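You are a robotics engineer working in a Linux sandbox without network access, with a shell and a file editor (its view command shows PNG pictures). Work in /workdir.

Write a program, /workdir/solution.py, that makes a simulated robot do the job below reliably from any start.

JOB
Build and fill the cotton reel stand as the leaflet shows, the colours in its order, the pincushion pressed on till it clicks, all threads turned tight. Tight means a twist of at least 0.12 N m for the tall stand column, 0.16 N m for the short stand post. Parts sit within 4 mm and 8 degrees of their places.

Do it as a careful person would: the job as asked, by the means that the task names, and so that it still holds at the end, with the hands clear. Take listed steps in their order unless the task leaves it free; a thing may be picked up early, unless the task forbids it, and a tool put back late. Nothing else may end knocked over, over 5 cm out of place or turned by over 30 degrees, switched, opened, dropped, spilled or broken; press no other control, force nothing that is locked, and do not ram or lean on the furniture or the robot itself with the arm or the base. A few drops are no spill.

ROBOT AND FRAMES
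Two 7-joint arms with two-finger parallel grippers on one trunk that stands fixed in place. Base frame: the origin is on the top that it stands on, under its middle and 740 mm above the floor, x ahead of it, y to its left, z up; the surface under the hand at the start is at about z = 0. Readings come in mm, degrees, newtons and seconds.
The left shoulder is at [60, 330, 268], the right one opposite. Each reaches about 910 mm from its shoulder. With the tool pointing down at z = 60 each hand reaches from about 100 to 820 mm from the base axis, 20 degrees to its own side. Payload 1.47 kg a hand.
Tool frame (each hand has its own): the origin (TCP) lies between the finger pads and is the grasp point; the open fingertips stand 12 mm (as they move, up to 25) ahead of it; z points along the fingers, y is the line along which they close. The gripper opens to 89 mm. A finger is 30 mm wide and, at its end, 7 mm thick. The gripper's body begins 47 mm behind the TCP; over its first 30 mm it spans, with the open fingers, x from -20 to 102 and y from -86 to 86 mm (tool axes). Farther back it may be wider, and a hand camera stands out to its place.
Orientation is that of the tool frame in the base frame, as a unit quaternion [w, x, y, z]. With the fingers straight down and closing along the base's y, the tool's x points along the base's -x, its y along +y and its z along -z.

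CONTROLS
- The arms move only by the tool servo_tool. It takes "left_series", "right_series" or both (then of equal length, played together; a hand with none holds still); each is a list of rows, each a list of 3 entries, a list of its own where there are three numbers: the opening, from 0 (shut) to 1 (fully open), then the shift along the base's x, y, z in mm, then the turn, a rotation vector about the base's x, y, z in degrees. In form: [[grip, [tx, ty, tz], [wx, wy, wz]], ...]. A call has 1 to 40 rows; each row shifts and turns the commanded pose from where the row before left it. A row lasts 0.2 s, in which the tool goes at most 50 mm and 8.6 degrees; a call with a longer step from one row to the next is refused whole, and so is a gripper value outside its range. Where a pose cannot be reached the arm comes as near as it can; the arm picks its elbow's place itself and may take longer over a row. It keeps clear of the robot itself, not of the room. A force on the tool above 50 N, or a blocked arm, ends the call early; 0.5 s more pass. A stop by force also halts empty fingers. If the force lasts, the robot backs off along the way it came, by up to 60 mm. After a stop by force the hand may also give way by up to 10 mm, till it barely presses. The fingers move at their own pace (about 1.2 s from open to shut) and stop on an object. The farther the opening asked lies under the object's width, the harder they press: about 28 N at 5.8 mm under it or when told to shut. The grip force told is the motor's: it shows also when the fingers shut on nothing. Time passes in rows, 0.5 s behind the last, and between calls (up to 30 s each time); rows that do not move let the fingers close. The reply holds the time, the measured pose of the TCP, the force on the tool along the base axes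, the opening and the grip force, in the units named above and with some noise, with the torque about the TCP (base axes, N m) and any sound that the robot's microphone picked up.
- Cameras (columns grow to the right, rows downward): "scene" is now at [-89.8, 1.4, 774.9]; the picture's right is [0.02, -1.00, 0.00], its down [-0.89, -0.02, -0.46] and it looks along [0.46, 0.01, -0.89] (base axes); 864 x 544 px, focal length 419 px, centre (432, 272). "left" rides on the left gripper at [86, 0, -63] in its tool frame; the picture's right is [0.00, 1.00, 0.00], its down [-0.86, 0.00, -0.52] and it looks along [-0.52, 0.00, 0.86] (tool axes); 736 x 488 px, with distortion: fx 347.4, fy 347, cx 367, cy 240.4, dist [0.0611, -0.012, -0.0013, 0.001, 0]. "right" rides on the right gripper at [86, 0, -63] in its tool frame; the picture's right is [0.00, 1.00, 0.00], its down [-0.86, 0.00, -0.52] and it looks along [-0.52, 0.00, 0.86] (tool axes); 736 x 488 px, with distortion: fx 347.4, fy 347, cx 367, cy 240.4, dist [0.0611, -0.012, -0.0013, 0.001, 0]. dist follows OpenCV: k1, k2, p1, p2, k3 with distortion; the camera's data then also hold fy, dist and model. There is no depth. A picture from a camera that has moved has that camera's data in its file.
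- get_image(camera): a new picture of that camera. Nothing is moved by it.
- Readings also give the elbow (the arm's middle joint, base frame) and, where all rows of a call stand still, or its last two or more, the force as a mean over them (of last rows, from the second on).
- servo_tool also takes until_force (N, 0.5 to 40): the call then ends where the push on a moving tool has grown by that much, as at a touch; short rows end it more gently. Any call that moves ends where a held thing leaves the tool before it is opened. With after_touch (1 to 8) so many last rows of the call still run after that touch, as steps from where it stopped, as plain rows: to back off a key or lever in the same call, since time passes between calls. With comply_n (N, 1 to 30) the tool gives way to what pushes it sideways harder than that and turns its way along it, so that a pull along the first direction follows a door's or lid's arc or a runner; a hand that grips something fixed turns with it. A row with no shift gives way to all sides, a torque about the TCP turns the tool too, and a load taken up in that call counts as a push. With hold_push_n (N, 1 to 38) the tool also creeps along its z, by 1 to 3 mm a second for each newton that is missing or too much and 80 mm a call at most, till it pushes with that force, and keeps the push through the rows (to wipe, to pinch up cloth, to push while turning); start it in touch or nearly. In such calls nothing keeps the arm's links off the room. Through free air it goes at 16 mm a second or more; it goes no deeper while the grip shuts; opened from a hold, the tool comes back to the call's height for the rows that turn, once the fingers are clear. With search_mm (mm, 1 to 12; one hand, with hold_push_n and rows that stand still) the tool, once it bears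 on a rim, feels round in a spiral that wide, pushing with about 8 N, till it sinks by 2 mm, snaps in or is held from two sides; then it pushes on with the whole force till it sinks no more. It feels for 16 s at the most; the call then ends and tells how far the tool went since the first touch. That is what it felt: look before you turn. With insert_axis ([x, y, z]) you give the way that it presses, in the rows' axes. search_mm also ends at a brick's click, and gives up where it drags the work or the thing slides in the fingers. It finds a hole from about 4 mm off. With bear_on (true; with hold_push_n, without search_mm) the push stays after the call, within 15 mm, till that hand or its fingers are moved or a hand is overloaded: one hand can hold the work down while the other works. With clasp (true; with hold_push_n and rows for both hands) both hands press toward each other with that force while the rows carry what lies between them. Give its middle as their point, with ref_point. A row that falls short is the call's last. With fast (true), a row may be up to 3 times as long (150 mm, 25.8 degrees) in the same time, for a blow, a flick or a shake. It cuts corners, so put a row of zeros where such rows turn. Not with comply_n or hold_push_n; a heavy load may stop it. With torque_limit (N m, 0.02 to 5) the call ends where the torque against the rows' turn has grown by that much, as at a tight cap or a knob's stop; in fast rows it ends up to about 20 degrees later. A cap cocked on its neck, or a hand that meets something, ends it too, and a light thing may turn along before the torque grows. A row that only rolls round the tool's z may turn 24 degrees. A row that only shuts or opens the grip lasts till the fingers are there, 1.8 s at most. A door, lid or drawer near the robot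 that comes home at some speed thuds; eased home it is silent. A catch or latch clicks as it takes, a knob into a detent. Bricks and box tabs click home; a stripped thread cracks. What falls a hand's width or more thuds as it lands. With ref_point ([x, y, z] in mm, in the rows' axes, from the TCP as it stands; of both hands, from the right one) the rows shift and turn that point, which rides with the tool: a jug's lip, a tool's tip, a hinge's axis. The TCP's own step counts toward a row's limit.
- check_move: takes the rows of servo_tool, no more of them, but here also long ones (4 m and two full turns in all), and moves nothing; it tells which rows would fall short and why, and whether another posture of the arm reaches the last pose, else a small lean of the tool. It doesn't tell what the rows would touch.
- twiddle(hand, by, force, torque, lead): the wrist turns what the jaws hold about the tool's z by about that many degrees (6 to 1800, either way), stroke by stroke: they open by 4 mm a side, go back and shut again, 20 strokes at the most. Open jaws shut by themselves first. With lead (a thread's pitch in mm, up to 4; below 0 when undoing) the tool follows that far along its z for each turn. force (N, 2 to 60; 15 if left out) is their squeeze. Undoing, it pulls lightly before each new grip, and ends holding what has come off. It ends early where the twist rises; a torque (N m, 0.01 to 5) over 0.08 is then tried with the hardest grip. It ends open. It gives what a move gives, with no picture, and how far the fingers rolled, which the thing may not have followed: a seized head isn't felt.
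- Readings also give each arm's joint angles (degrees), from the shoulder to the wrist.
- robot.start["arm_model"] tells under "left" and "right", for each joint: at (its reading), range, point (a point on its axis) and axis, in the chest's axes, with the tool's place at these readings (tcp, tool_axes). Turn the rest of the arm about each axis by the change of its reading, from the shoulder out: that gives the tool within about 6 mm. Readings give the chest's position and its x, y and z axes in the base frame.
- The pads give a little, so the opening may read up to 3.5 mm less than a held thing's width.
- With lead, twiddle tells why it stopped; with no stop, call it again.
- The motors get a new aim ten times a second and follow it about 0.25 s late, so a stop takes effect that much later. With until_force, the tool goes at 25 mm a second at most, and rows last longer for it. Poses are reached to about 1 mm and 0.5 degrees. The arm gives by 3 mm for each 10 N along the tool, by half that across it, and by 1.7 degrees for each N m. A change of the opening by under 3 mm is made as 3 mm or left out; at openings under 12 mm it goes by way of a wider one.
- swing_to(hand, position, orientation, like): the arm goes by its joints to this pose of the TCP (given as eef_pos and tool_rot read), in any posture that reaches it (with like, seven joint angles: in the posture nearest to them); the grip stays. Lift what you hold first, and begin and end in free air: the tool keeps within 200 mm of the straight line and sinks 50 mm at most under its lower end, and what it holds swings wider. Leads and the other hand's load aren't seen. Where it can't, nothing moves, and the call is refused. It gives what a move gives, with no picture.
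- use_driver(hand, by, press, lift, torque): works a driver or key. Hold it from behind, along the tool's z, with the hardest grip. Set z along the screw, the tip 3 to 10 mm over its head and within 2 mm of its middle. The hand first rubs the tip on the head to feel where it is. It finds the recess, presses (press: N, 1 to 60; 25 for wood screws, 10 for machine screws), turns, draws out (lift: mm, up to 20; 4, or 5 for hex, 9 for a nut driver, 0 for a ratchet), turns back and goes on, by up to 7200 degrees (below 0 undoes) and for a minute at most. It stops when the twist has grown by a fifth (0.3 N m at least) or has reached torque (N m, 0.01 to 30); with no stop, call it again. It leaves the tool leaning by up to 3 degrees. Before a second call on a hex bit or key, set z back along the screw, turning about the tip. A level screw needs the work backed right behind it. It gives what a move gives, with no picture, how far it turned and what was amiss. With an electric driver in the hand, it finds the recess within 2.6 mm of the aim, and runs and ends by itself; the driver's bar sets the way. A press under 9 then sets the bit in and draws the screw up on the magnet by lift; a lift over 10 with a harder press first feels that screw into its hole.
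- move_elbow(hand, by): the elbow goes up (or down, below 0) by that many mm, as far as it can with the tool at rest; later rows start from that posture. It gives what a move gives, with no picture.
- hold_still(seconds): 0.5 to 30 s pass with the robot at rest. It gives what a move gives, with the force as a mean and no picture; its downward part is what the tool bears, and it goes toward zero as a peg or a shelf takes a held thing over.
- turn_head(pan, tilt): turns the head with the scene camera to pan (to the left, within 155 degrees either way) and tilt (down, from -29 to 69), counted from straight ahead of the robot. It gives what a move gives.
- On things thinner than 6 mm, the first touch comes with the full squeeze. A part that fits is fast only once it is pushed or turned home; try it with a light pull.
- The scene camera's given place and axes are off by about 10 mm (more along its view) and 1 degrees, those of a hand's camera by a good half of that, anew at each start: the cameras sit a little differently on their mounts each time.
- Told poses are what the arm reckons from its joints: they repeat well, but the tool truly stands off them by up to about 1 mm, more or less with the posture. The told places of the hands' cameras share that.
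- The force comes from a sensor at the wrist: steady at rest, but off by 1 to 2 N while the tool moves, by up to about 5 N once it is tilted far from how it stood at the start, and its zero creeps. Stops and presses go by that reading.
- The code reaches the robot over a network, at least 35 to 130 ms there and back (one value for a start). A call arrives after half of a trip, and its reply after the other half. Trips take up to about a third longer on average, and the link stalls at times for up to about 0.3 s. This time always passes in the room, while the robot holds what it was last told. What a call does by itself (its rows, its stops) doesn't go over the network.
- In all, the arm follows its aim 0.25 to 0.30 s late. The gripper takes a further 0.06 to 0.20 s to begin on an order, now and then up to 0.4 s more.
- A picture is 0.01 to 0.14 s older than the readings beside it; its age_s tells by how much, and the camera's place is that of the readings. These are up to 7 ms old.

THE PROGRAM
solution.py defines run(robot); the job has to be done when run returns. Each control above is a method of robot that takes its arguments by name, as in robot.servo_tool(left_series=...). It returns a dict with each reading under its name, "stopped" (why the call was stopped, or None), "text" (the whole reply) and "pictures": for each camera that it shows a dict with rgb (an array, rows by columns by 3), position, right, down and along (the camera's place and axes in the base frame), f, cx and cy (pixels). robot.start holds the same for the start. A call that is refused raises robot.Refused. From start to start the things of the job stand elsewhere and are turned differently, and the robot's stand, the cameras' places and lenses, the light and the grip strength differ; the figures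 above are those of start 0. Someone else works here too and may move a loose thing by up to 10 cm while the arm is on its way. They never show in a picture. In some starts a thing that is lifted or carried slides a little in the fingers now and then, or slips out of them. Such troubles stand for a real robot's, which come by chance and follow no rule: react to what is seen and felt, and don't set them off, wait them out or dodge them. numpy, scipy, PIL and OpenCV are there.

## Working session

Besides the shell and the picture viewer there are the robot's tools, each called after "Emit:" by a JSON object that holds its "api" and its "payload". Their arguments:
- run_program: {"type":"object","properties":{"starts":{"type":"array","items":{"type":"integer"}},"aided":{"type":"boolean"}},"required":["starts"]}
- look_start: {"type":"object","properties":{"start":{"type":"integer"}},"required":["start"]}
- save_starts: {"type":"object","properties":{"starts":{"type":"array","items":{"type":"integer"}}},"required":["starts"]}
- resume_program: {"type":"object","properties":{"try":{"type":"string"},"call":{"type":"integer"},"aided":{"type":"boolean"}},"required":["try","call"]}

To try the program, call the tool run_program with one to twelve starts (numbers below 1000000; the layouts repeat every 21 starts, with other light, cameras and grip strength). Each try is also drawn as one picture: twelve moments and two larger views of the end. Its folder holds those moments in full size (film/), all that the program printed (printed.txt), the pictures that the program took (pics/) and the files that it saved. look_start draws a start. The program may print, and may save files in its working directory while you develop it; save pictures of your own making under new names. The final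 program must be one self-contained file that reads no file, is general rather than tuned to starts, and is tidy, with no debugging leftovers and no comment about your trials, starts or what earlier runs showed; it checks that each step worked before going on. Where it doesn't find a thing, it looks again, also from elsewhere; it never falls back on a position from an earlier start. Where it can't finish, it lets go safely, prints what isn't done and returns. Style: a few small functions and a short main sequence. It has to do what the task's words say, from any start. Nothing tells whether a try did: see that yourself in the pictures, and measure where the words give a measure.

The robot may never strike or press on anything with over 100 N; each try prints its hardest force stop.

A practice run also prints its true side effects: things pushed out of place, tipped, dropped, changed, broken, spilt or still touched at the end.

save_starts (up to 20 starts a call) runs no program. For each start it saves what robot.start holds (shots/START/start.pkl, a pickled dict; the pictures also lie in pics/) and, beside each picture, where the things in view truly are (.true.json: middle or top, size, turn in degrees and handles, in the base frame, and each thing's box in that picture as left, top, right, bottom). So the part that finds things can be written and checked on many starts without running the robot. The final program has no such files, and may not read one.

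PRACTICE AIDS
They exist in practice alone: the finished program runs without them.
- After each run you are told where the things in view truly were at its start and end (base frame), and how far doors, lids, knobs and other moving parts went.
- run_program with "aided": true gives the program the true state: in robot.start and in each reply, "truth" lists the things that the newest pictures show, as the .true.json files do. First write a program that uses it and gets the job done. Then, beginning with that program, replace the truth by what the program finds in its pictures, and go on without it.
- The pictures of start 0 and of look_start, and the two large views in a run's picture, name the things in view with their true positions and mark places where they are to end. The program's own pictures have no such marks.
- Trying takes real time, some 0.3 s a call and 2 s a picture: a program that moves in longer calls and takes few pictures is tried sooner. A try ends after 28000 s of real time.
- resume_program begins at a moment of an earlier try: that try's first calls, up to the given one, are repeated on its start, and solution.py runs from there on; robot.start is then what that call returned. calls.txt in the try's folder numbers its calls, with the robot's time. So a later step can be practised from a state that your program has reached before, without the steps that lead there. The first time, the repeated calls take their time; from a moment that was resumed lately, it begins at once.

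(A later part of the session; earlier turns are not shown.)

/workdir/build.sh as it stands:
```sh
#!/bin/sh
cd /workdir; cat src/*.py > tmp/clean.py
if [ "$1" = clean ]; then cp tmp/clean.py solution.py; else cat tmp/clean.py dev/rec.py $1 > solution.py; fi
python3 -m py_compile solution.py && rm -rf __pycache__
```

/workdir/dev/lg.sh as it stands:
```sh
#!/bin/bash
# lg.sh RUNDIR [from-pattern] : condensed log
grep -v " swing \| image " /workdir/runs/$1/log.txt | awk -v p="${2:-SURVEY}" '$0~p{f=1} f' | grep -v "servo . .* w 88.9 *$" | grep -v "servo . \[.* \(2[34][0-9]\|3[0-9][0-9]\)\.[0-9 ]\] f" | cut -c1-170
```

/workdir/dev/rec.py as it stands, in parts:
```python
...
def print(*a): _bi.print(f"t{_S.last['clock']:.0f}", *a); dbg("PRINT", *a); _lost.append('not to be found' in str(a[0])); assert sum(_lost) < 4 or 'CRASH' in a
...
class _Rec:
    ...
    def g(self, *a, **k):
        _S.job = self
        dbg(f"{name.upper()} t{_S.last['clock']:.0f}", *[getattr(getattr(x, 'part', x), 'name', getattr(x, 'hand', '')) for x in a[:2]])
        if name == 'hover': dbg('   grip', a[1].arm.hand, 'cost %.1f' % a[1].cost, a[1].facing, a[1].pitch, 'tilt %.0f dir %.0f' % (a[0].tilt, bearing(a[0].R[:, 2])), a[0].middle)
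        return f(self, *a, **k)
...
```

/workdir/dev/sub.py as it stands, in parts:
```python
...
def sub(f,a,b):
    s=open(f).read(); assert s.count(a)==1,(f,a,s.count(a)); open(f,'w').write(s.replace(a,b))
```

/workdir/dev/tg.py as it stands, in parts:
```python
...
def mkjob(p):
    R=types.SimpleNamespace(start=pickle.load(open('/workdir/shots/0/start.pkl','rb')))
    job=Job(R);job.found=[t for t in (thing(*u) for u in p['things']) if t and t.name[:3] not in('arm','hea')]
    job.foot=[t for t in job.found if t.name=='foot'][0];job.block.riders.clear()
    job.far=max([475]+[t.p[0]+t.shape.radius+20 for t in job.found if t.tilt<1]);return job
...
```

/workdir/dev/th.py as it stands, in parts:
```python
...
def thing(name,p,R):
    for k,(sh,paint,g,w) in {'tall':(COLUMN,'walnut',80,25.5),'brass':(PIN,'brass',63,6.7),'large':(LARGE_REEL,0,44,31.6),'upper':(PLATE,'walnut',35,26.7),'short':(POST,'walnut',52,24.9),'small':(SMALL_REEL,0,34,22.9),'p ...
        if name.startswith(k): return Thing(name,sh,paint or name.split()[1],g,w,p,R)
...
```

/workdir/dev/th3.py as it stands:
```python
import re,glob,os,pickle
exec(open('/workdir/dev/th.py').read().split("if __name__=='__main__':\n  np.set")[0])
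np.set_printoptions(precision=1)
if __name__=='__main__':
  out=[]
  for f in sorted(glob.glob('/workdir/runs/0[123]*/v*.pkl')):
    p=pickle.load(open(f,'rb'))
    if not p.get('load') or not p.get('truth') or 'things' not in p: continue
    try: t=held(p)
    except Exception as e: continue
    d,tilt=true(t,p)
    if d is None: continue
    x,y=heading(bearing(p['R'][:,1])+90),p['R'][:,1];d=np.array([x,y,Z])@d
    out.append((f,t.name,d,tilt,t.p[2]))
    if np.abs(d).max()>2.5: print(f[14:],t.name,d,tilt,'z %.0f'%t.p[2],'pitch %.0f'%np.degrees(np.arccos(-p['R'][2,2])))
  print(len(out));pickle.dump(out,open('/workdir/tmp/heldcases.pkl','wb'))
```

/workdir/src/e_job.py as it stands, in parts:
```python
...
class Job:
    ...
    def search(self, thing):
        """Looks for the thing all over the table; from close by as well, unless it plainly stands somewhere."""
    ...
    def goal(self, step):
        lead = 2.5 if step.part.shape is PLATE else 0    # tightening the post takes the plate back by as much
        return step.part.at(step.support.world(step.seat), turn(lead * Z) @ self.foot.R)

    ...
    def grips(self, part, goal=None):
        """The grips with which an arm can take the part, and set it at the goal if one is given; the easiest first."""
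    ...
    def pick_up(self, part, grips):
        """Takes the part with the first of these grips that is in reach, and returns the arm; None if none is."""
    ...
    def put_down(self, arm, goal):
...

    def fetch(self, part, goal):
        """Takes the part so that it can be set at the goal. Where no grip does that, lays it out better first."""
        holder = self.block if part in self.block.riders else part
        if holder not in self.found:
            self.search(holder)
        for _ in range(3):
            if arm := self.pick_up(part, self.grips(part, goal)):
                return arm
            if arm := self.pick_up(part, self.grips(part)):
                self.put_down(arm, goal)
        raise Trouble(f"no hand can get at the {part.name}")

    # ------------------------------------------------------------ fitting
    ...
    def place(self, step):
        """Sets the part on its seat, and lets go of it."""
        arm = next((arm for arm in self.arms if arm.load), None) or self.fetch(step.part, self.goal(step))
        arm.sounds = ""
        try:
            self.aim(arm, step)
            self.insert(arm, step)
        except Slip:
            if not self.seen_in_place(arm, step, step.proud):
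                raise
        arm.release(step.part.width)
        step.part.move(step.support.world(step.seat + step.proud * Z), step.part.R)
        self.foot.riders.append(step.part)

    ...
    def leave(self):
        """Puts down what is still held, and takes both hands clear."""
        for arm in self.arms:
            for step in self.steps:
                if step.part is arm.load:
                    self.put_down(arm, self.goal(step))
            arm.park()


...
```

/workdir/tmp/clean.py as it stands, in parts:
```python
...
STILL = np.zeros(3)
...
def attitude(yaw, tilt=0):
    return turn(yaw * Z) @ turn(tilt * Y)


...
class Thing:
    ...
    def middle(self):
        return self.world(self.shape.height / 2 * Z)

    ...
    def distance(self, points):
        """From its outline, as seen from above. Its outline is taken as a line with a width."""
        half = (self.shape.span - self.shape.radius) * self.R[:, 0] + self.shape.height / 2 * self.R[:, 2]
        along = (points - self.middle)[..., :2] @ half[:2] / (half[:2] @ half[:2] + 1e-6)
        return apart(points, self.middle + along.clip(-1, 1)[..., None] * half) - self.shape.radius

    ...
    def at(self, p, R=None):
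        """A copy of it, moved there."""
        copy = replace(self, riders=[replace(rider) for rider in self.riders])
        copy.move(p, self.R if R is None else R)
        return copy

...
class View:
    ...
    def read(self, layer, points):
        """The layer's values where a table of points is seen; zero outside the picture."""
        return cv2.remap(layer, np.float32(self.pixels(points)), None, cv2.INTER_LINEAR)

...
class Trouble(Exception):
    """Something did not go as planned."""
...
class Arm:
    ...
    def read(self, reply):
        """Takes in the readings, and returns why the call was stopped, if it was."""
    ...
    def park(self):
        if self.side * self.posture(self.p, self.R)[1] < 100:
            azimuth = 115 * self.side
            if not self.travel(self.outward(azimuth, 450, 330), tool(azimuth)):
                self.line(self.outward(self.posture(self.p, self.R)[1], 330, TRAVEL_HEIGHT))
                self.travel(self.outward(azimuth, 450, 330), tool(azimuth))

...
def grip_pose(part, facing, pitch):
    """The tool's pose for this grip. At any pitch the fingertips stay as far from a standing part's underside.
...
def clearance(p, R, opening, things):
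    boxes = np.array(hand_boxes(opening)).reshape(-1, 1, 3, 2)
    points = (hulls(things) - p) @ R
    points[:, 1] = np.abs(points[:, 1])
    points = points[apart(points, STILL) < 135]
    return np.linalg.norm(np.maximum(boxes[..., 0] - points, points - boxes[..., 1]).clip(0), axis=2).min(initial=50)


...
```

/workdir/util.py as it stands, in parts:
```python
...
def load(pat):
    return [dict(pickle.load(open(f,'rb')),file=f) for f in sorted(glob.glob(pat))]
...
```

```bash
cd /workdir && ls runs/044_start70 runs/044_start70/film; cat runs/044_start70/printed.txt | tail -30; dev/lg.sh 044_start70 | tail -70
```

```text
runs/044_start70:
calls.txt
film
film.png
log.txt
pics
printed.txt
solution.py
truths.pkl
v0006_l.pkl
v0009_l.pkl
v0012_l.pkl
v0017_r.pkl
v0020_r.pkl
v0023_r.pkl
v0027_r.pkl
v0030_r.pkl
v0033_r.pkl
v0036_r.pkl
v0039_r.pkl
v0042_r.pkl
v0045_r.pkl
v0054_l.pkl
v0057_l.pkl
v0060_l.pkl
v0063_l.pkl
v0066_l.pkl
v0069_l.pkl
v0072_l.pkl
v0077_l.pkl
v0080_l.pkl
v0090_l.pkl
v0095_l.pkl
v0109_l.pkl
v0113_l.pkl
v0118_l.pkl
v0121_l.pkl
v0131_l.pkl
v0136_l.pkl
v0141_l.pkl
v0147_l.pkl
v0150_l.pkl
v0160_l.pkl
v0165_l.pkl
v0170_l.pkl
v0176_l.pkl
v0179_l.pkl
v0189_l.pkl
v0194_l.pkl
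v0199_l.pkl
v0205_l.pkl
v0208_l.pkl
v0218_l.pkl
v0224_l.pkl
v0229_l.pkl
v0235_l.pkl
v0238_l.pkl
v0248_l.pkl
v0253_l.pkl
v0258_l.pkl
v0264_l.pkl
v0267_l.pkl
v0276_l.pkl
v0279_l.pkl
v0282_l.pkl
v0285_l.pkl
v0288_l.pkl
v0291_l.pkl
v0294_l.pkl
v0300_r.pkl
v0303_r.pkl
v0306_r.pkl
v0315_l.pkl
v0318_l.pkl
v0321_l.pkl
v0324_l.pkl
v0327_l.pkl
v0330_l.pkl
v0333_l.pkl

runs/044_start70/film:
00_0s.png
01_18s.png
02_46s.png
03_65s.png
04_85s.png
05_134s.png
06_222s.png
07_305s.png
08_360s.png
09_438s.png
10_541s.png
11_606s.png
t495 the large red reel slipped out of the fingers
t570 no hand can get at the large red reel
t570 no hand can get at the large red reel
t570 no hand can get at the large red reel
t570 no hand can get at the large red reel
t570 no hand can get at the large red reel
t570 no hand can get at the large red reel
t570 no hand can get at the large red reel
t606 not done: large red reel, large green reel, large blue reel, upper tier plate, short stand post, small white reel 1, small white reel 2, small pink reel 1, small pink reel 2, pincushion
HOVER t426 large yellow reel large yellow reel
   grip left cost 5.3 330 15 tilt 0 dir 0 [209.9 266.6  21. ]
   #233 t428 servo l [212.7 265.7 142.4] f [0.6 0.5 1. ] tz 0.02 w 46.1    
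   fit large yellow reel 2+0 d [0.7 0.6 0. ] [0. 0. 0.] e0.55 c0.81 true-est [ 0.4 -0.2  0. ] tilt 0
   #236 t430 servo l [213.1 265.4  81.9] f [0.4 1.  0.7] tz 0.04 w 46.1    
   fit large yellow reel 2+0 d [ 0.3 -0.4  0. ] [0. 0. 0.] e0.55 c0.74 true-est [0.1 0.2 0. ] tilt 0
   #239 t433 servo l [214.5 265.6  55. ] f [0.3 0.6 0.9] tz 0.02 w 46.1 5    
   #240 t434 servo l [213.  265.4  47. ] f [0.5 0.5 0.8] tz 0.02 w 46.1 5    
   #241 t435 servo l [212.9 265.5  46.9] f [0.4 0.6 1. ] tz 0.02 w 31.6    
   #242 t437 servo l [213.1 265.6  76.9] f [0.5 1.  0.3] tz 0.03 w 31.6    
AIM t437 left large yellow reel
   #246 t443 servo l [195.1 -14.4 161.6] f [0.9 0.2 0.4] tz 0.03 w 31.6    
   held large yellow reel [ 0.  0. -0.] [0. 0. 0.] e0.51 true-est [-0.  -0.1 -0.5] tilt 0 
   fit foot 2+1 d [0.4 0.7 0. ] [ 0.   0.  -0.1] e0.51 c0.50 true-est [ 0.1 -0.2  6. ] tilt 0 dyaw -0.3
   fit brass pin 3 0+2 d [0. 0. 0.] [-0.2  0.   0. ] e0.65 c0.63 true-est [-0.4 -0.7  0. ] tilt 0
INSERT t444 left large yellow reel
   #249 t446 servo l [195.4 -12.6 130.3] f [0.5 0.3 0.2] tz 0.02 w 31.6    
   #250 t447 servo l [195.7 -12.2 121.3] f [0.8 0.1 0.2] tz 0.03 w 31.6    
   #251 t454 servo l [195.9 -12.3  67.1] f [0.5 0.5 1.4] tz 0.03 w 31.6 7 stopped in row 30 (left hand): touch   
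   fit foot 2+1 d [-0. -0.  0.] [ 0.   0.  -0.3] e0.50 c0.36 true-est [ 0.1 -0.1  6. ] tilt 0 dyaw -0.0
   #254 t456 servo l [195.9 -12.4  67.1] f [0.7 0.2 0.7] tz 0.02 w 40.9    
SEEN_IN_PLACE t456 left large yellow reel
   #255 t457 servo l [196.  -12.7  97.1] f [0.9 0.3 0.1] tz 0.03 w 40.9    
   #256 t458 servo l [195.6 -12.  151.6] f [0.6 0.1 0.1] tz 0.01 w 40.9    
   fit foot 2+1 d [-0.1 -0.   0. ] [0.  0.  0.2] e0.47 c0.49 true-est [ 0.2 -0.1  6. ] tilt 0 dyaw -0.2
   fit large yellow reel 2+0 d [0.7 0.7 0. ] [0. 0. 0.] e0.56 c0.78 true-est [-0.7 -0.2  0. ] tilt 0
FETCH t459 large red reel large red reel
HOVER t463 large red reel large red reel
   grip left cost 9.3 285 30 tilt 0 dir 0 [ 50.9 229.7  21. ]
   #262 t465 servo l [ 51.8 224.4 143.5] f [1.  1.1 0.5] tz 0.08 w 45.5    
   fit large red reel 2+0 d [1.3 0.3 0. ] [0. 0. 0.] e0.60 c0.69 true-est [-0.1 -0.1  0. ] tilt 0
   #265 t467 servo l [ 53.7 224.   84.1] f [1.2 0.8 0.6] tz 0.09 w 45.5    
   fit large red reel 2+0 d [0.3 0.  0. ] [0. 0. 0.] e0.59 c0.79 true-est [-0.4 -0.1  0. ] tilt 0
   #268 t470 servo l [ 53.7 224.2  56.4] f [1.2 0.8 0.9] tz 0.10 w 45.5 5    
   #269 t471 servo l [ 54.  223.7  48.5] f [1.2 0.8 0.7] tz 0.10 w 45.5 5    
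   #270 t472 servo l [ 54.  223.7  48.6] f [1.4 1.1 1.5] tz 0.11 w 31.6    
   #271 t473 servo l [ 54.  224.2  78.7] f [1.4 0.9 0.3] tz 0.11 w 31.6    
AIM t473 left large red reel
   #272 t475 servo l [ 54.1 224.3 297. ] f [1.2 0.8 0.5] tz 0.09 w 0.0 stopped in row 5 (left hand): the held thing left the tool thud  
SEEN_IN_PLACE t475 left large red reel
   fit foot 2+1 d [0. 0. 0.] [0. 0. 0.] e0.00 c0.00 true-est [ 0.2 -0.1  6. ] tilt 0 dyaw -0.2
   fit large red reel 2+0 d [0. 0. 0.] [0. 0. 0.] e0.00 c0.00 true-est [ -1.2 -90.    0. ] tilt 0
   fit foot 2+1 d [0.3 0.3 0. ] [0.  0.  0.3] e0.50 c0.70 true-est [-0.1 -0.4  6. ] tilt 0 dyaw -0.5
   fit large red reel 2+0 d [-0.2 -0.2  0. ] [0. 0. 0.] e0.10 c0.00 true-est [ -1.1 -89.8   0. ] tilt 0
   fit foot 2+1 d [-0.1 -0.6  0. ] [ 0.  0. -0.] e0.52 c0.76 true-est [-0.   0.2  6. ] tilt 0 dyaw -0.5
   fit large red reel 2+0 d [-0.3  0.3  0. ] [0. 0. 0.] e0.08 c0.00 true-est [ -1.  -89.8   0. ] tilt 0
   fit foot 2+1 d [-0.   0.1  0. ] [ 0.  0. -0.] e0.54 c0.75 true-est [-0.   0.1  6. ] tilt 0 dyaw -0.5
   fit large red reel 2+0 d [-0.2  0.1  0. ] [0. 0. 0.] e0.08 c0.00 true-est [ -1.  -89.7   0. ] tilt 0
PRINT the large red reel slipped out of the fingers
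FETCH t495 large red reel large red reel
SEARCH t495 large red reel
   detect large red reel [ 98.3 178.5   0. ] e0.10 c0.34 true-est [-3.3  9.5 -5. ] tilt 90
   fallen large red reel [ 94.5 186.8  15.8] tilt 90 dir -79 e0.38 c0.68 true-est [0.5 1.2 0.2] tilt 90 ddir 0
   detect large red reel [ 95.3 180.7   0. ] e0.18 c0.65 true-est [-0.3  7.3 -5. ] tilt 90
   fallen large red reel [ 94.7 187.4  15.8] tilt 90 dir -78 e0.51 c0.75 true-est [0.3 0.6 0.2] tilt 90 ddir -1
PRINT no hand can get at the large red reel
FETCH t570 large red reel large red reel
PRINT no hand can get at the large red reel
FETCH t570 large red reel large red reel
PRINT no hand can get at the large red reel
FETCH t570 large red reel large red reel
PRINT no hand can get at the large red reel
FETCH t570 large red reel large red reel
PRINT no hand can get at the large red reel
FETCH t570 large red reel large red reel
PRINT no hand can get at the large red reel
FETCH t570 large red reel large red reel
PRINT no hand can get at the large red reel
PRINT not done: large red reel, large green reel, large blue reel, upper tier plate, short stand post, small white reel 1, small white reel 2, small pink reel 1, small pi
wall 592.1098325252533 cpu 99.107915414
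```

View /workdir/runs/044_start70/film.png

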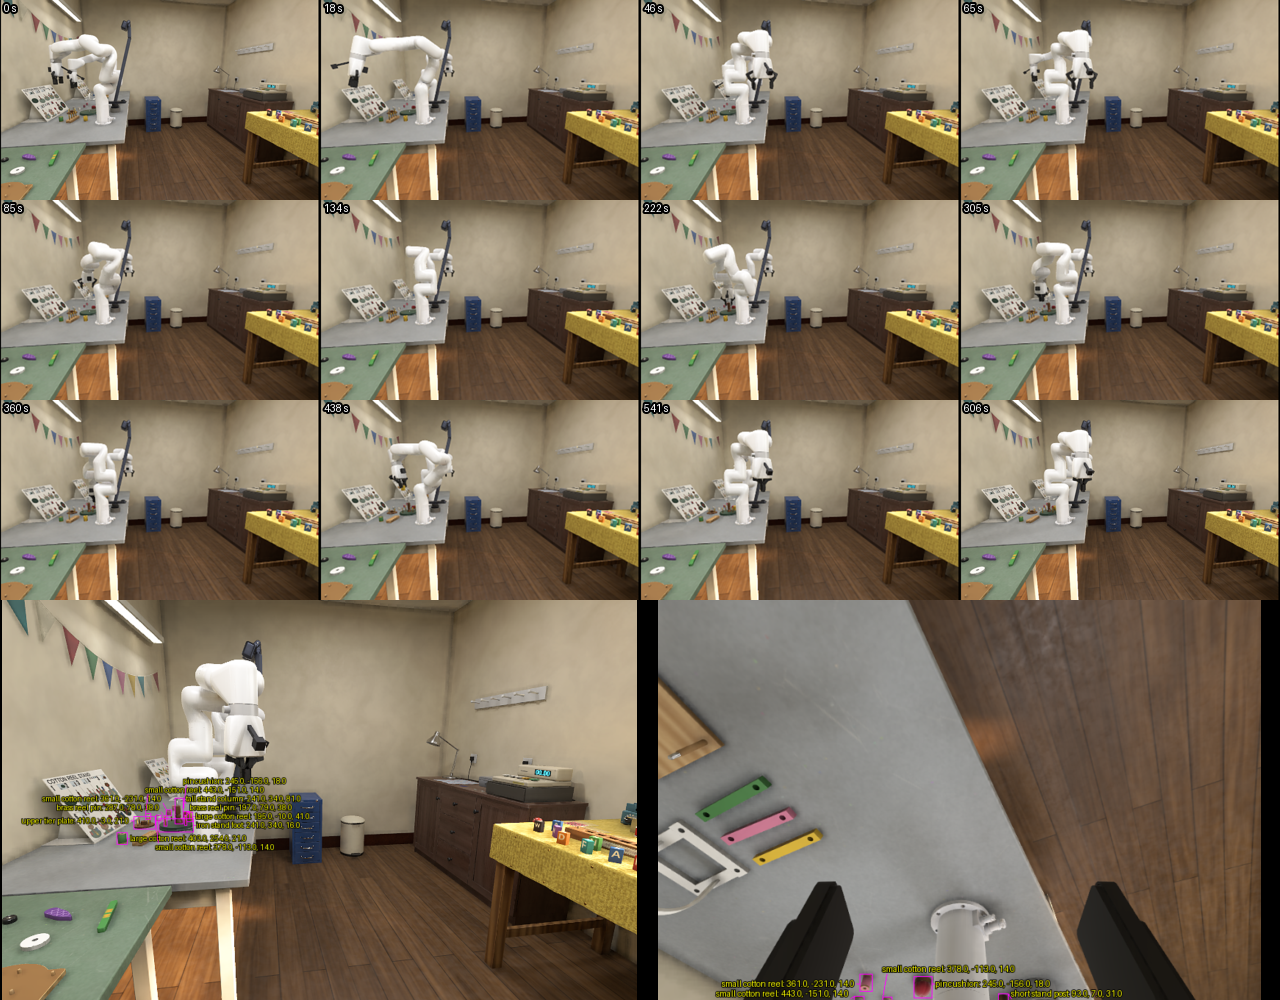

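```bash
cd /workdir && cat dev/tg.py; cat dev/mkresume.py; tail -15 runs/044_start70/calls.txt
```

```text
"""offline planner for a lying part: tg.py RUNDIR CALL name x y z(middle) tilt dir"""
import types
exec(open('/workdir/dev/th3.py').read().split("if __name__=='__main__':\n  out")[0])
for n in 'c_motion','d_plan','e_job': exec(open(f'/workdir/src/{n}.py').read())
def mkjob(p):
    R=types.SimpleNamespace(start=pickle.load(open('/workdir/shots/0/start.pkl','rb')))
    job=Job(R);job.found=[t for t in (thing(*u) for u in p['things']) if t and t.name[:3] not in('arm','hea')]
    job.foot=[t for t in job.found if t.name=='foot'][0];job.block.riders.clear()
    job.far=max([475]+[t.p[0]+t.shape.radius+20 for t in job.found if t.tilt<1]);return job
if __name__=='__main__':
    d,n,name=sys.argv[1:4];x,y,z,tilt,dr=map(float,sys.argv[4:9])
    f=[f for f in sorted(glob.glob(f'/workdir/runs/{d}/v*.pkl')) if int(f[-10:-6])<=int(n)][-1]
    job=mkjob(pickle.load(open(f,'rb')));R=attitude(dr,tilt);t=thing(name,STILL,R);t=t.at(np.array([x,y,z])-t.middle)
    job.found=[o for o in job.found if np.linalg.norm(o.middle-t.middle)>6]
    goal=t.at(job.foot.world(RINGS[0]-14*Z),job.foot.R);t0=time.time()
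    for G in job.grips(t,goal),job.grips(t): print([(g.arm.hand[0],g.pitch,int(bearing(g.part.R[:,2])),round(g.cost)) for g in G],time.time()-t0)
    if len(sys.argv)>9:
        O=job.others(t);print([(o.name[:9],o.middle.round()) for o in O if apart(o.p,t.p)<150],job.far)
        for arm,(end,pitch,fs,c) in product(job.arms,ways_to_grip(t)):
            p,R=grip_pose(end,180,pitch);co=p+hand_corners(t.width+14).reshape(-1,3)@R.T
            near=min(O,key=lambda o:clearance(p,R,t.width+14,[o]))
            print(arm.hand[0],pitch,int(bearing(end.R[:,2])),np.round(arm.posture(p,R)),np.round(arm.posture(p*[1,1,0]+300*Z,upright(R))),'clear %.0f'%clearance(p,R,t.width+14,O),near.name,'far %.0f'%(job.far+.4*co[:,2]-co[:,0]).min(),'z %.1f'%co[:,2].min(),'self %.1f'%clearance(p,R,t.width+14,[end]),awkwardness(arm,p,R,end,t.width+14,O,job.far))
"""mkresume.py RUNDIR CALL NSTEPS_DONE -> tmp/res.py : go on from that moment with the state the program had"""
import sys,glob,pickle,numpy as np
d,n,done=sys.argv[1],int(sys.argv[2]),int(sys.argv[3])
fs=[f for f in sorted(glob.glob(f'/workdir/runs/{d}/v*.pkl')) if int(f[-10:-6])<=n]
p=pickle.load(open(fs[-1],'rb'))
mounts={h:pickle.load(open([f for f in fs if f[-5]==h[0]][-1],'rb'))['mount'].tolist() for h in('left','right')}
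things={name:(P.tolist(),R.tolist()) for name,P,R in p['things']}
open('/workdir/tmp/res.py','w').write(f'''
def experiment(robot):
    job = Job(robot); _S.job = job
    things, mounts, load = {things!r}, {mounts!r}, {p['load']!r}
    for arm in job.arms: arm.mount = np.array(mounts[arm.hand]); arm.opening = arm.width
    job.arm = job.arms[{int(p['hand']=='right')}]
    for k, t in enumerate([job.foot, job.block] + [s.part for s in job.steps]):
        if t.name not in things: job.forget(t); continue
        t.p, t.R = map(np.array, things[t.name])
        if 2 <= k < 2 + {done}: job.forget(t); job.foot.riders.append(t)
        elif t.name in load: job.forget(t); job.arm.load = t; job.arm.opening = 0
        elif t in job.block.riders and t.tilt < 5 and job.block.distance(t.p) < 0: pass
        else: job.forget(t); job.found.append(t)
    job.far = 530
    left = job.steps[{done}:]
    while left and persist(robot, job.do, left[0]): left.pop(0)
    persist(robot, job.leave)
    print("not done: " + ", ".join(step.part.name for step in left) if left else "the stand is built")
''')
322 560.0 s servo_tool
323 561.0 s hold_still
324 561.1 s get_image
325 563.1 s servo_tool
326 564.1 s hold_still
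327 564.2 s get_image
328 566.3 s servo_tool
329 567.3 s hold_still
330 567.4 s get_image
331 568.8 s servo_tool
332 569.8 s hold_still
333 569.9 s get_image
334 601.0 s swing_to
335 603.0 s swing_to
336 605.8 s swing_to
```

```bash
cd /workdir && python3 dev/tg.py 044_start70 333 "large red reel" 94.7 187.4 15.8 90 -78 v
```

```text
[] 0.7639834880828857
[] 0.7640066146850586
[('arm base ', array([ 60., 330., 165.])), ('large blu', array([126., 192.,  21.]))] 475.05775593904684
l 30 -78 [401. -77. 179.] [327. -77. 179.] clear 0 large blue reel far 316 z 6.5 self 7.0 inf
l 45 -78 [343. -77. 179.] [323. -76. 178.] clear 0 large blue reel far 323 z 6.9 self 7.0 inf
l 60 -78 [280. -77. 179.] [372. -77. 179.] clear 0 large blue reel far 330 z 7.2 self 7.1 inf
l 90 -78 [147. -76. 178.] [315. -76. 178.] clear 0 arm base left far 337 z 7.4 self 7.2 inf
l 120 -78 [ 36. -46. 148.] [246. -46. 148.] clear 0 arm base left far 339 z -8.8 self 7.0 inf
l 30 102 [ 145.   99. -177.] [305. -76.  -2.] clear 0 arm base left far 341 z 6.5 self 7.0 inf
l 45 102 [  74.   96. -174.] [308. -76.  -2.] clear 0 arm base left far 344 z 6.9 self 7.0 inf
l 60 102 [ 24. -62. -16.] [246. -62. -16.] clear 0 arm base left far 344 z 7.2 self 7.1 inf
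l 90 102 [147. -76.  -2.] [315. -76.  -2.] clear 0 large blue reel far 337 z 7.4 self 7.2 inf
l 120 102 [289. -77.  -1.] [378. -77.  -1.] clear 0 large blue reel far 322 z -8.8 self 7.0 inf
r 30 -78 [318.  74.  28.] [569.  85.  17.] clear 0 large blue reel far 316 z 6.5 self 7.0 inf
r 45 -78 [344.  77.  25.] [575.  86.  16.] clear 0 large blue reel far 323 z 6.9 self 7.0 inf
r 60 -78 [393.  81.  21.] [463.  81.  21.] clear 0 large blue reel far 330 z 7.2 self 7.1 inf
r 90 -78 [519.  86.  16.] [589.  86.  16.] clear 0 arm base left far 337 z 7.4 self 7.2 inf
r 120 -78 [655.  90.  12.] [699.  90.  12.] clear 0 arm base left far 339 z -8.8 self 7.0 inf
r 30 102 [ 758.   91. -169.] [ 609.   87. -165.] clear 0 arm base left far 341 z 6.5 self 7.0 inf
r 45 102 [ 707.   90. -168.] [ 603.   87. -165.] clear 0 arm base left far 344 z 6.9 self 7.0 inf
r 60 102 [ 647.   89. -167.] [ 692.   89. -167.] clear 0 arm base left far 344 z 7.2 self 7.1 inf
r 90 102 [ 519.   86. -164.] [ 589.   86. -164.] clear 0 large blue reel far 337 z 7.4 self 7.2 inf
r 120 102 [ 387.   80. -158.] [ 457.   80. -158.] clear 0 large blue reel far 322 z -8.8 self 7.0 inf
```

```bash
cd /workdir && python3 - <<'E'
import pickle,numpy as np
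from PIL import Image
ims=[]
for n in (318,324,327,333):
    p=pickle.load(open(f'runs/044_start70/v{n:04d}_l.pkl','rb'))
    k=[k for k in p if 'pic' in k or 'rgb' in k]
    print(k)
    pic=p[k[0]]
    rgb=pic['rgb'] if isinstance(pic,dict) else pic
    ims.append(np.array(rgb))
Image.fromarray(np.vstack([np.hstack(ims[:2]),np.hstack(ims[2:])]).astype('uint8')).save('tmp/s70.png')
E
```

```text
[]Traceback (most recent call last):
  File "<stdin>", line 8, in <module>
IndexError: list index out of range
```

```bash
cd /workdir && cat > dev/tg2.py <<'E'
import sys
exec(open('/workdir/dev/tg.py').read().split("if __name__=='__main__':\n    d,n,name")[0])
f=[f for f in sorted(glob.glob('/workdir/runs/044_start70/v*.pkl'))][-1]
job=mkjob(pickle.load(open(f,'rb')))
R=attitude(-78,90);t=thing('large red reel',STILL,R);t=t.at(np.array([94.7,187.4,15.8])-t.middle)
job.found=[o for o in job.found if o.name!=t.name]+[t]
for o in job.found: print(o.name,o.middle.round(1),round(o.tilt))
b=[o for o in job.found if 'blue' in o.name][0]
print([(g.arm.hand[0],g.pitch,g.facing,round(g.cost)) for g in job.grips(b)])
for fac in range(0,360,15):
    print(fac,[round(clearance(*grip_pose(b,fac,pi),b.width+14,[t]),1) for pi in (0,15,30,-15)])
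job.found.remove(b)
print([(g.arm.hand[0],g.pitch,g.facing,round(g.cost)) for g in job.grips(t)])
E
python3 dev/tg2.py
```

```text
foot [241.   33.9  10. ] 0
tall stand column [240.7  33.6  81. ] 0
brass pin 1 [286.6  78.5  38. ] 0
brass pin 2 [196.3  79.6  38. ] 0
brass pin 3 [195.5 -10.7  38. ] 1
brass pin 4 [285.6 -11.6  38. ] 1
large yellow reel [196.1 -10.1  41. ] 0
upper tier plate [409.5  -1.3  21. ] 0
pin block [319.4 236.4  11. ] 0
pincushion [ 246.2 -155.    18.5] 0
short stand post [92.4  6.5 30.5] 0
large green reel [401.4 254.2  21. ] 0
large blue reel [125.6 191.6  21. ] 0
small white reel 1 [ 379.2 -112.4   14. ] 0
small white reel 2 [ 443.2 -149.8   14. ] 0
small pink reel 1 [ 362.6 -230.2   14. ] 0
small pink reel 2 [ 364.  -345.6   14. ] 0
large red reel [ 94.7 187.4  15.8] 90
[('l', 30, 0, 9), ('l', 30, 345, 10), ('l', 30, 15, 13), ('l', 30, 30, 29), ('l', 30, 195, 37), ('l', 15, 15, 39), ('l', -15, 195, 40), ('r', 15, 15, 41), ('r', 30, 0, 42), ('r', 30, 345, 42), ('r', 30, 15, 42), ('r', -15, 15, 42), ('r', -15, 195, 42), ('r', 15, 195, 43), ('r', 30, 30, 45), ('r', 30, 195, 45)]
0 [np.float64(0.3), np.float64(0.5), np.float64(5.9), np.float64(1.1)]
15 [np.float64(0.0), np.float64(1.7), np.float64(7.4), np.float64(2.3)]
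30 [np.float64(0.0), np.float64(0.0), np.float64(3.9), np.float64(0.0)]
45 [np.float64(0.0), np.float64(0.0), np.float64(0.5), np.float64(0.0)]
60 [np.float64(0.0), np.float64(0.0), np.float64(0.0), np.float64(0.0)]
75 [np.float64(0.0), np.float64(0.0), np.float64(0.0), np.float64(0.0)]
90 [np.float64(0.0), np.float64(0.0), np.float64(0.0), np.float64(0.0)]
105 [np.float64(0.0), np.float64(0.0), np.float64(0.0), np.float64(0.0)]
120 [np.float64(0.0), np.float64(0.0), np.float64(0.0), np.float64(0.0)]
135 [np.float64(0.0), np.float64(0.0), np.float64(0.0), np.float64(0.0)]
150 [np.float64(0.0), np.float64(0.0), np.float64(0.0), np.float64(0.0)]
165 [np.float64(0.0), np.float64(0.0), np.float64(0.0), np.float64(0.0)]
180 [np.float64(0.3), np.float64(1.1), np.float64(3.2), np.float64(0.5)]
195 [np.float64(0.0), np.float64(2.3), np.float64(5.3), np.float64(1.7)]
210 [np.float64(0.0), np.float64(0.0), np.float64(0.0), np.float64(0.0)]
225 [np.float64(0.0), np.float64(0.0), np.float64(0.0), np.float64(0.0)]
240 [np.float64(0.0), np.float64(0.0), np.float64(0.0), np.float64(0.0)]
255 [np.float64(0.0), np.float64(0.0), np.float64(0.0), np.float64(0.0)]
270 [np.float64(0.0), np.float64(0.0), np.float64(0.0), np.float64(0.0)]
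285 [np.float64(0.0), np.float64(0.0), np.float64(0.0), np.float64(0.0)]
300 [np.float64(0.0), np.float64(0.0), np.float64(0.0), np.float64(0.0)]
315 [np.float64(0.0), np.float64(0.0), np.float64(0.0), np.float64(0.0)]
330 [np.float64(0.0), np.float64(0.0), np.float64(0.0), np.float64(0.0)]
345 [np.float64(0.0), np.float64(0.0), np.float64(2.6), np.float64(0.0)]
[('r', 60, 180, 45)]
```

```bash
cd /workdir && cp -r src tmp/src_044 && cat dev/sub.py && cat dev/rec.py
```

```text
A,B,C,D,J=['/workdir/src/'+n for n in ('a_shapes.py','b_vision.py','c_motion.py','d_plan.py','e_job.py')]
def sub(f,a,b):
    s=open(f).read(); assert s.count(a)==1,(f,a,s.count(a)); open(f,'w').write(s.replace(a,b))


# ---------------------------------------------------------------- dev recorder
import pickle as _pk, builtins as _bi, time as _time, sys as _sys
np.set_printoptions(suppress=True, linewidth=220, precision=1)
_log = open("log.txt", "w", buffering=1)
def dbg(*a): _bi.print(*a, file=_log)
def print(*a): _bi.print(f"t{_S.last['clock']:.0f}", *a); dbg("PRINT", *a); _lost.append('not to be found' in str(a[0])); assert sum(_lost) < 4 or 'CRASH' in a
_S = None; _lost = []
_tf = open('truths.pkl', 'wb')
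_KIND = {FOOT: 'iron stand', COLUMN: 'tall', PIN: 'brass', PLATE: 'upper', POST: 'short', CUSHION: 'pincush', LARGE_REEL: 'large', SMALL_REEL: 'small', BLOCK: 'pin block'}
def _true(t):
    c = t.world(t.shape.height / 2 * Z); T = [u for u in _S.truth or [] if u['name'].startswith(_KIND.get(t.shape, '?'))]
    if not T: return ''
    u = min(T, key=lambda u: np.linalg.norm(u['centre'] - c))
    return f"true-est {np.array(u['centre']) - c} tilt {u['tilt']}" + (f" dyaw {wrap(u['yaw'] - bearing(t.R[:, 0]), 90):.1f}" if t.shape.period else f" ddir {wrap(u['yaw'] - bearing(t.R[:, 2]), 90):.0f}" if t.lying else '')
class _Rec:
    def __init__(s, robot):
        s._r = robot; s.start = robot.start; s.Refused = robot.Refused; s.n = 0; s.last = dict(robot.start); s.truth = robot.start.get('truth'); s.job = None; s.h = 'left'
    def __getattr__(s, name):
        f = getattr(s._r, name)
        def call(**k):
            try: r = f(**k)
            except s.Refused as e:
                dbg('   REFUSED', name, np.array(k.get('position', [])), str(e)[:200]); raise
            s.n += 1; s.truth = r.get('truth') or s.truth
            if r.get('truth'): _pk.dump((s.n, name, r.get('clock'), r['truth']), _tf); _tf.flush()
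            if name == 'get_image':
                h = k['camera']; pic = dict(r['pictures'][h])
                pic.update(p=np.array(s.last[h + '_eef_pos']), R=rotation_of(s.last[h + '_tool_rot']), w=s.last[h + '_grip_width'], hand=h, truth=s.truth); del pic['rgb']
                if s.job:
                    pic['mount'] = [a.mount for a in s.job.arms if a.hand == h][0]
                    pic['things'] = [(t.name, t.p, t.R) for t in s.job.others()]; pic['load'] = [a.load.name for a in s.job.arms if a.load]
                pic['png'] = cv2.imencode('.jpg', r['pictures'][h]['rgb'], [1, 97, cv2.IMWRITE_JPEG_SAMPLING_FACTOR, cv2.IMWRITE_JPEG_SAMPLING_FACTOR_444])[1].tobytes()
                _pk.dump(pic, open(f'v{s.n:04d}_{h[0]}.pkl', 'wb')); dbg(f'   #{s.n} image {h}')
            elif name == 'check_move':
                if 'every row is in reach' not in r['text']: dbg(f'   #{s.n} check', r['text'][:260].replace('\n', ' '))
            else:
                s.last = r; h = s.h = k.get('hand') or ('left' if 'left_series' in k else 'right' if 'right_series' in k else s.h)
                x = {a: b for a, b in k.items() if not a.endswith('series') and a not in ('hand', 'orientation', 'like', 'position')}
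                load = [a.load for a in s.job.arms if a.load] if s.job else []
                if name != 'hold_still' or r.get('heard') or r['stopped']:
                    dbg(f"   #{s.n} t{r['clock']:.0f} {name[:5]} {h[0]}", np.array(r[h + '_eef_pos']), 'f', np.array(r[h + '_ft_force']), 'tz %.2f' % r[h + '_torque'][2], 'w', r[h + '_grip_width'],
                        *x.values(), (r['stopped'] or '').split(';')[0].replace('the force on the tool changed by as much as was asked', 'touch'), r.get('heard') or '', r.get('fingers rolled', ''), np.round(r[h + '_joint angles']).astype(int) if name == 'swing_to' else '')
            return r
        return call
_fit, _detect, _depth = fit, detect, [0]
def fit(thing, views, others, shifts, turns=(), *a, **k):
    m = _fit(thing, views, others, shifts, turns, *a, **k)
    if not _depth[0]: dbg(f'   fit {thing.name} {len(shifts)}+{len(turns)} d', m.thing.p - thing.p, turn_between(thing.R, m.thing.R), f'e{m.edge:.2f} c{m.colour:.2f}', _true(m.thing))
    return m
def detect(thing, *a, **k):
    _depth[0] += 1; m = _detect(thing, *a, **k); _depth[0] -= 1
    dbg(f'   detect {thing.name}', m.thing.p, f'e{m.edge:.2f} c{m.colour:.2f}', _true(m.thing)); return m
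_detect_fallen = detect_fallen
def detect_fallen(thing, *a, **k):
    _depth[0] += 1; m = _detect_fallen(thing, *a, **k); _depth[0] -= 1
    dbg(f'   fallen {thing.name}', m.thing.middle, 'tilt %.0f dir %.0f' % (m.thing.tilt, bearing(m.thing.R[:, 2])), f'e{m.edge:.2f} c{m.colour:.2f}', _true(m.thing)); return m
_fit_held = fit_held
def fit_held(part, view, *a):
    _depth[0] += 1; m = _fit_held(part, view, *a); _depth[0] -= 1
    d = m.thing.p - part.p
    dbg(f'   held {part.name}', d, turn_between(part.R, m.thing.R), f'e{m.edge:.2f}', _true(m.thing), 'SLID' if abs(d[2]) > .01 else ''); return m
def _trace(name):
    f = getattr(Job, name)
    def g(self, *a, **k):
        _S.job = self
        dbg(f"{name.upper()} t{_S.last['clock']:.0f}", *[getattr(getattr(x, 'part', x), 'name', getattr(x, 'hand', '')) for x in a[:2]])
        if name == 'hover': dbg('   grip', a[1].arm.hand, 'cost %.1f' % a[1].cost, a[1].facing, a[1].pitch, 'tilt %.0f dir %.0f' % (a[0].tilt, bearing(a[0].R[:, 2])), a[0].middle)
        return f(self, *a, **k)
    setattr(Job, name, g)
for _n in ('survey', 'search', 'fetch', 'aim', 'insert', 'screw', 'press', 'seen_in_place', 'put_down', 'hover'): _trace(_n)
_run = run
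def run(robot):
    global _S
    t = _time.time(); dbg('wall start', _time.strftime('%H:%M:%S')); _S = _Rec(robot)
    try: (globals().get('experiment') or _run)(_S)
    except Exception as e:
        import traceback; dbg(traceback.format_exc()); print('CRASH', repr(e)[:150], traceback.extract_tb(e.__traceback__)[-1].lineno)
    finally: dbg('wall', _time.time() - t, 'cpu', _time.process_time())
```

```bash
cd /workdir && python3 - <<'E'
exec(open('dev/sub.py').read())
sub(J,'''    def fetch(self, part, goal):
        """Takes the part so that it can be set at the goal. Where no grip does that, lays it out better first."""
        holder = self.block if part in self.block.riders else part
        if holder not in self.found:
            self.search(holder)
        for _ in range(3):
            if arm := self.pick_up(part, self.grips(part, goal)):
                return arm
            if arm := self.pick_up(part, self.grips(part)):
                self.put_down(arm, goal)
        raise Trouble(f"no hand can get at the {part.name}")
''','''    def unload(self):
        for arm, step in product(self.arms, self.steps):
            if step.part is arm.load:
                self.put_down(arm, self.goal(step))

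    def lay_out(self, part):
        """Puts the part in a handier place; if no hand can get at it, one of the loose parts beside it."""
        loose = [step.part for step in self.steps if step.part in self.found and step.part is not part]
        for thing in [part, *sorted(loose, key=lambda thing: thing.distance(part.middle))]:
            if thing.distance(part.middle) < 70 and self.pick_up(thing, self.grips(thing)):
                return self.unload()
        raise Trouble(f"no hand can get at the {part.name}")

    def fetch(self, part, goal):
        """Takes the part so that it can be set at the goal. Where no grip does that, lays things out better first."""
        self.unload()
        holder = self.block if part in self.block.riders else part
        if holder not in self.found:
            self.search(holder)
        for _ in range(4):
            if arm := self.pick_up(part, self.grips(part, goal)):
                return arm
            self.lay_out(part)
        raise Trouble(f"no grip takes the {part.name} to its place")
''')
sub(J,'''        arm = next((arm for arm in self.arms if arm.load), None) or self.fetch(step.part, self.goal(step))
''','''        arm = self.arm if self.arm.load is step.part else self.fetch(step.part, self.goal(step))
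''')
sub(J,'''        for arm in self.arms:
            for step in self.steps:
                if step.part is arm.load:
                    self.put_down(arm, self.goal(step))
            arm.park()
''','''        self.unload()
        for arm in self.arms:
            arm.park()
''')
E
grep -n "self.arm\b" src/e_job.py
```

```text
43:        self.arm = self.arms[0]    # the one at work
68:        self.arm = arm
295:        arm = self.arm if self.arm.load is step.part else self.fetch(step.part, self.goal(step))
366:            self.screw(self.arm, step)
368:            self.press(self.arm, step)
370:        if not self.seen_in_place(self.arm, step):
```

```bash
cd /workdir && python3 - <<'E'
exec(open('dev/sub.py').read())
sub(J,'''        arm = self.arm if self.arm.load is step.part else self.fetch(step.part, self.goal(step))
''','''        arm = next((arm for arm in self.arms if arm.load is step.part), None) or self.fetch(step.part, self.goal(step))
''')
E
python3 dev/mkresume.py 044_start70 333 6 && sed -i 's/job.far = 530/job.far = 476/' tmp/res.py && ./build.sh tmp/res.py && awk 'length>120' tmp/clean.py | head
```

```text
(no output)
```

Emit:
{"api": "resume_program", "payload": {"try": "044_start70", "call": 333, "aided": true}}

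```text
start 70: the program ran to its end; ended at 1259 s after 447 calls; force stops 0; side effects: none; picture: runs/045_start70/film.png
truly, at the start (base frame, mm): iron stand foot middle [241.0, 34.0, 16.0], turned -91.0 degrees; brass reel pin middle [326.0, 287.0, 37.0], turned 81.0 degrees; brass reel pin middle [321.0, 253.0, 37.0], turned 81.0 degrees; brass reel pin middle [316.0, 220.0, 37.0], turned 81.0 degrees; brass reel pin middle [311.0, 186.0, 37.0], turned 81.0 degrees; large cotton reel middle [403.0, 254.0, 21.0], turned 91.0 degrees; large cotton reel middle [211.0, 267.0, 21.0], turned 174.0 degrees; upper tier plate middle [410.0, -3.0, 21.0], turned -80.0 degrees; small cotton reel middle [361.0, -231.0, 14.0], turned 95.0 degrees; small cotton reel middle [443.0, -151.0, 14.0], turned 156.0 degrees; small cotton reel middle [363.0, -345.0, 14.0], turned 111.0 degrees; small cotton reel middle [378.0, -113.0, 14.0], turned -44.0 degrees; pincushion middle [245.0, -156.0, 18.0], turned 3.0 degrees; reel stand leaflet middle [596.0, 46.0, 133.0], turned -91.0 degrees; pin block middle [319.0, 236.0, 11.0], turned -99.0 degrees
truly, at the end (base frame, mm): iron stand foot middle [241.0, 34.0, 16.0], turned -91.0 degrees; large cotton reel middle [286.0, -13.0, 41.0], turned -136.0 degrees; large cotton reel middle [286.0, 78.0, 41.0], turned 30.0 degrees; large cotton reel middle [197.0, 79.0, 41.0], turned 150.0 degrees; large cotton reel middle [196.0, -10.0, 41.0], turned 114.0 degrees; upper tier plate middle [241.0, 34.0, 126.0], turned -89.0 degrees; small cotton reel middle [216.0, 57.0, 127.0], turned -161.0 degrees; small cotton reel middle [218.0, 10.0, 127.0], turned -16.0 degrees; small cotton reel middle [263.0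, 58.0, 127.0], turned -15.0 degrees; tall stand column middle [241.0, 34.0, 81.0], turned -112.0 degrees; short stand post middle [241.0, 34.0, 162.0], turned 34.0 degrees
t608 the large red reel slipped out of the fingers
t1013 the small white reel 2 slipped out of the fingers
t1259 the stand is built
```

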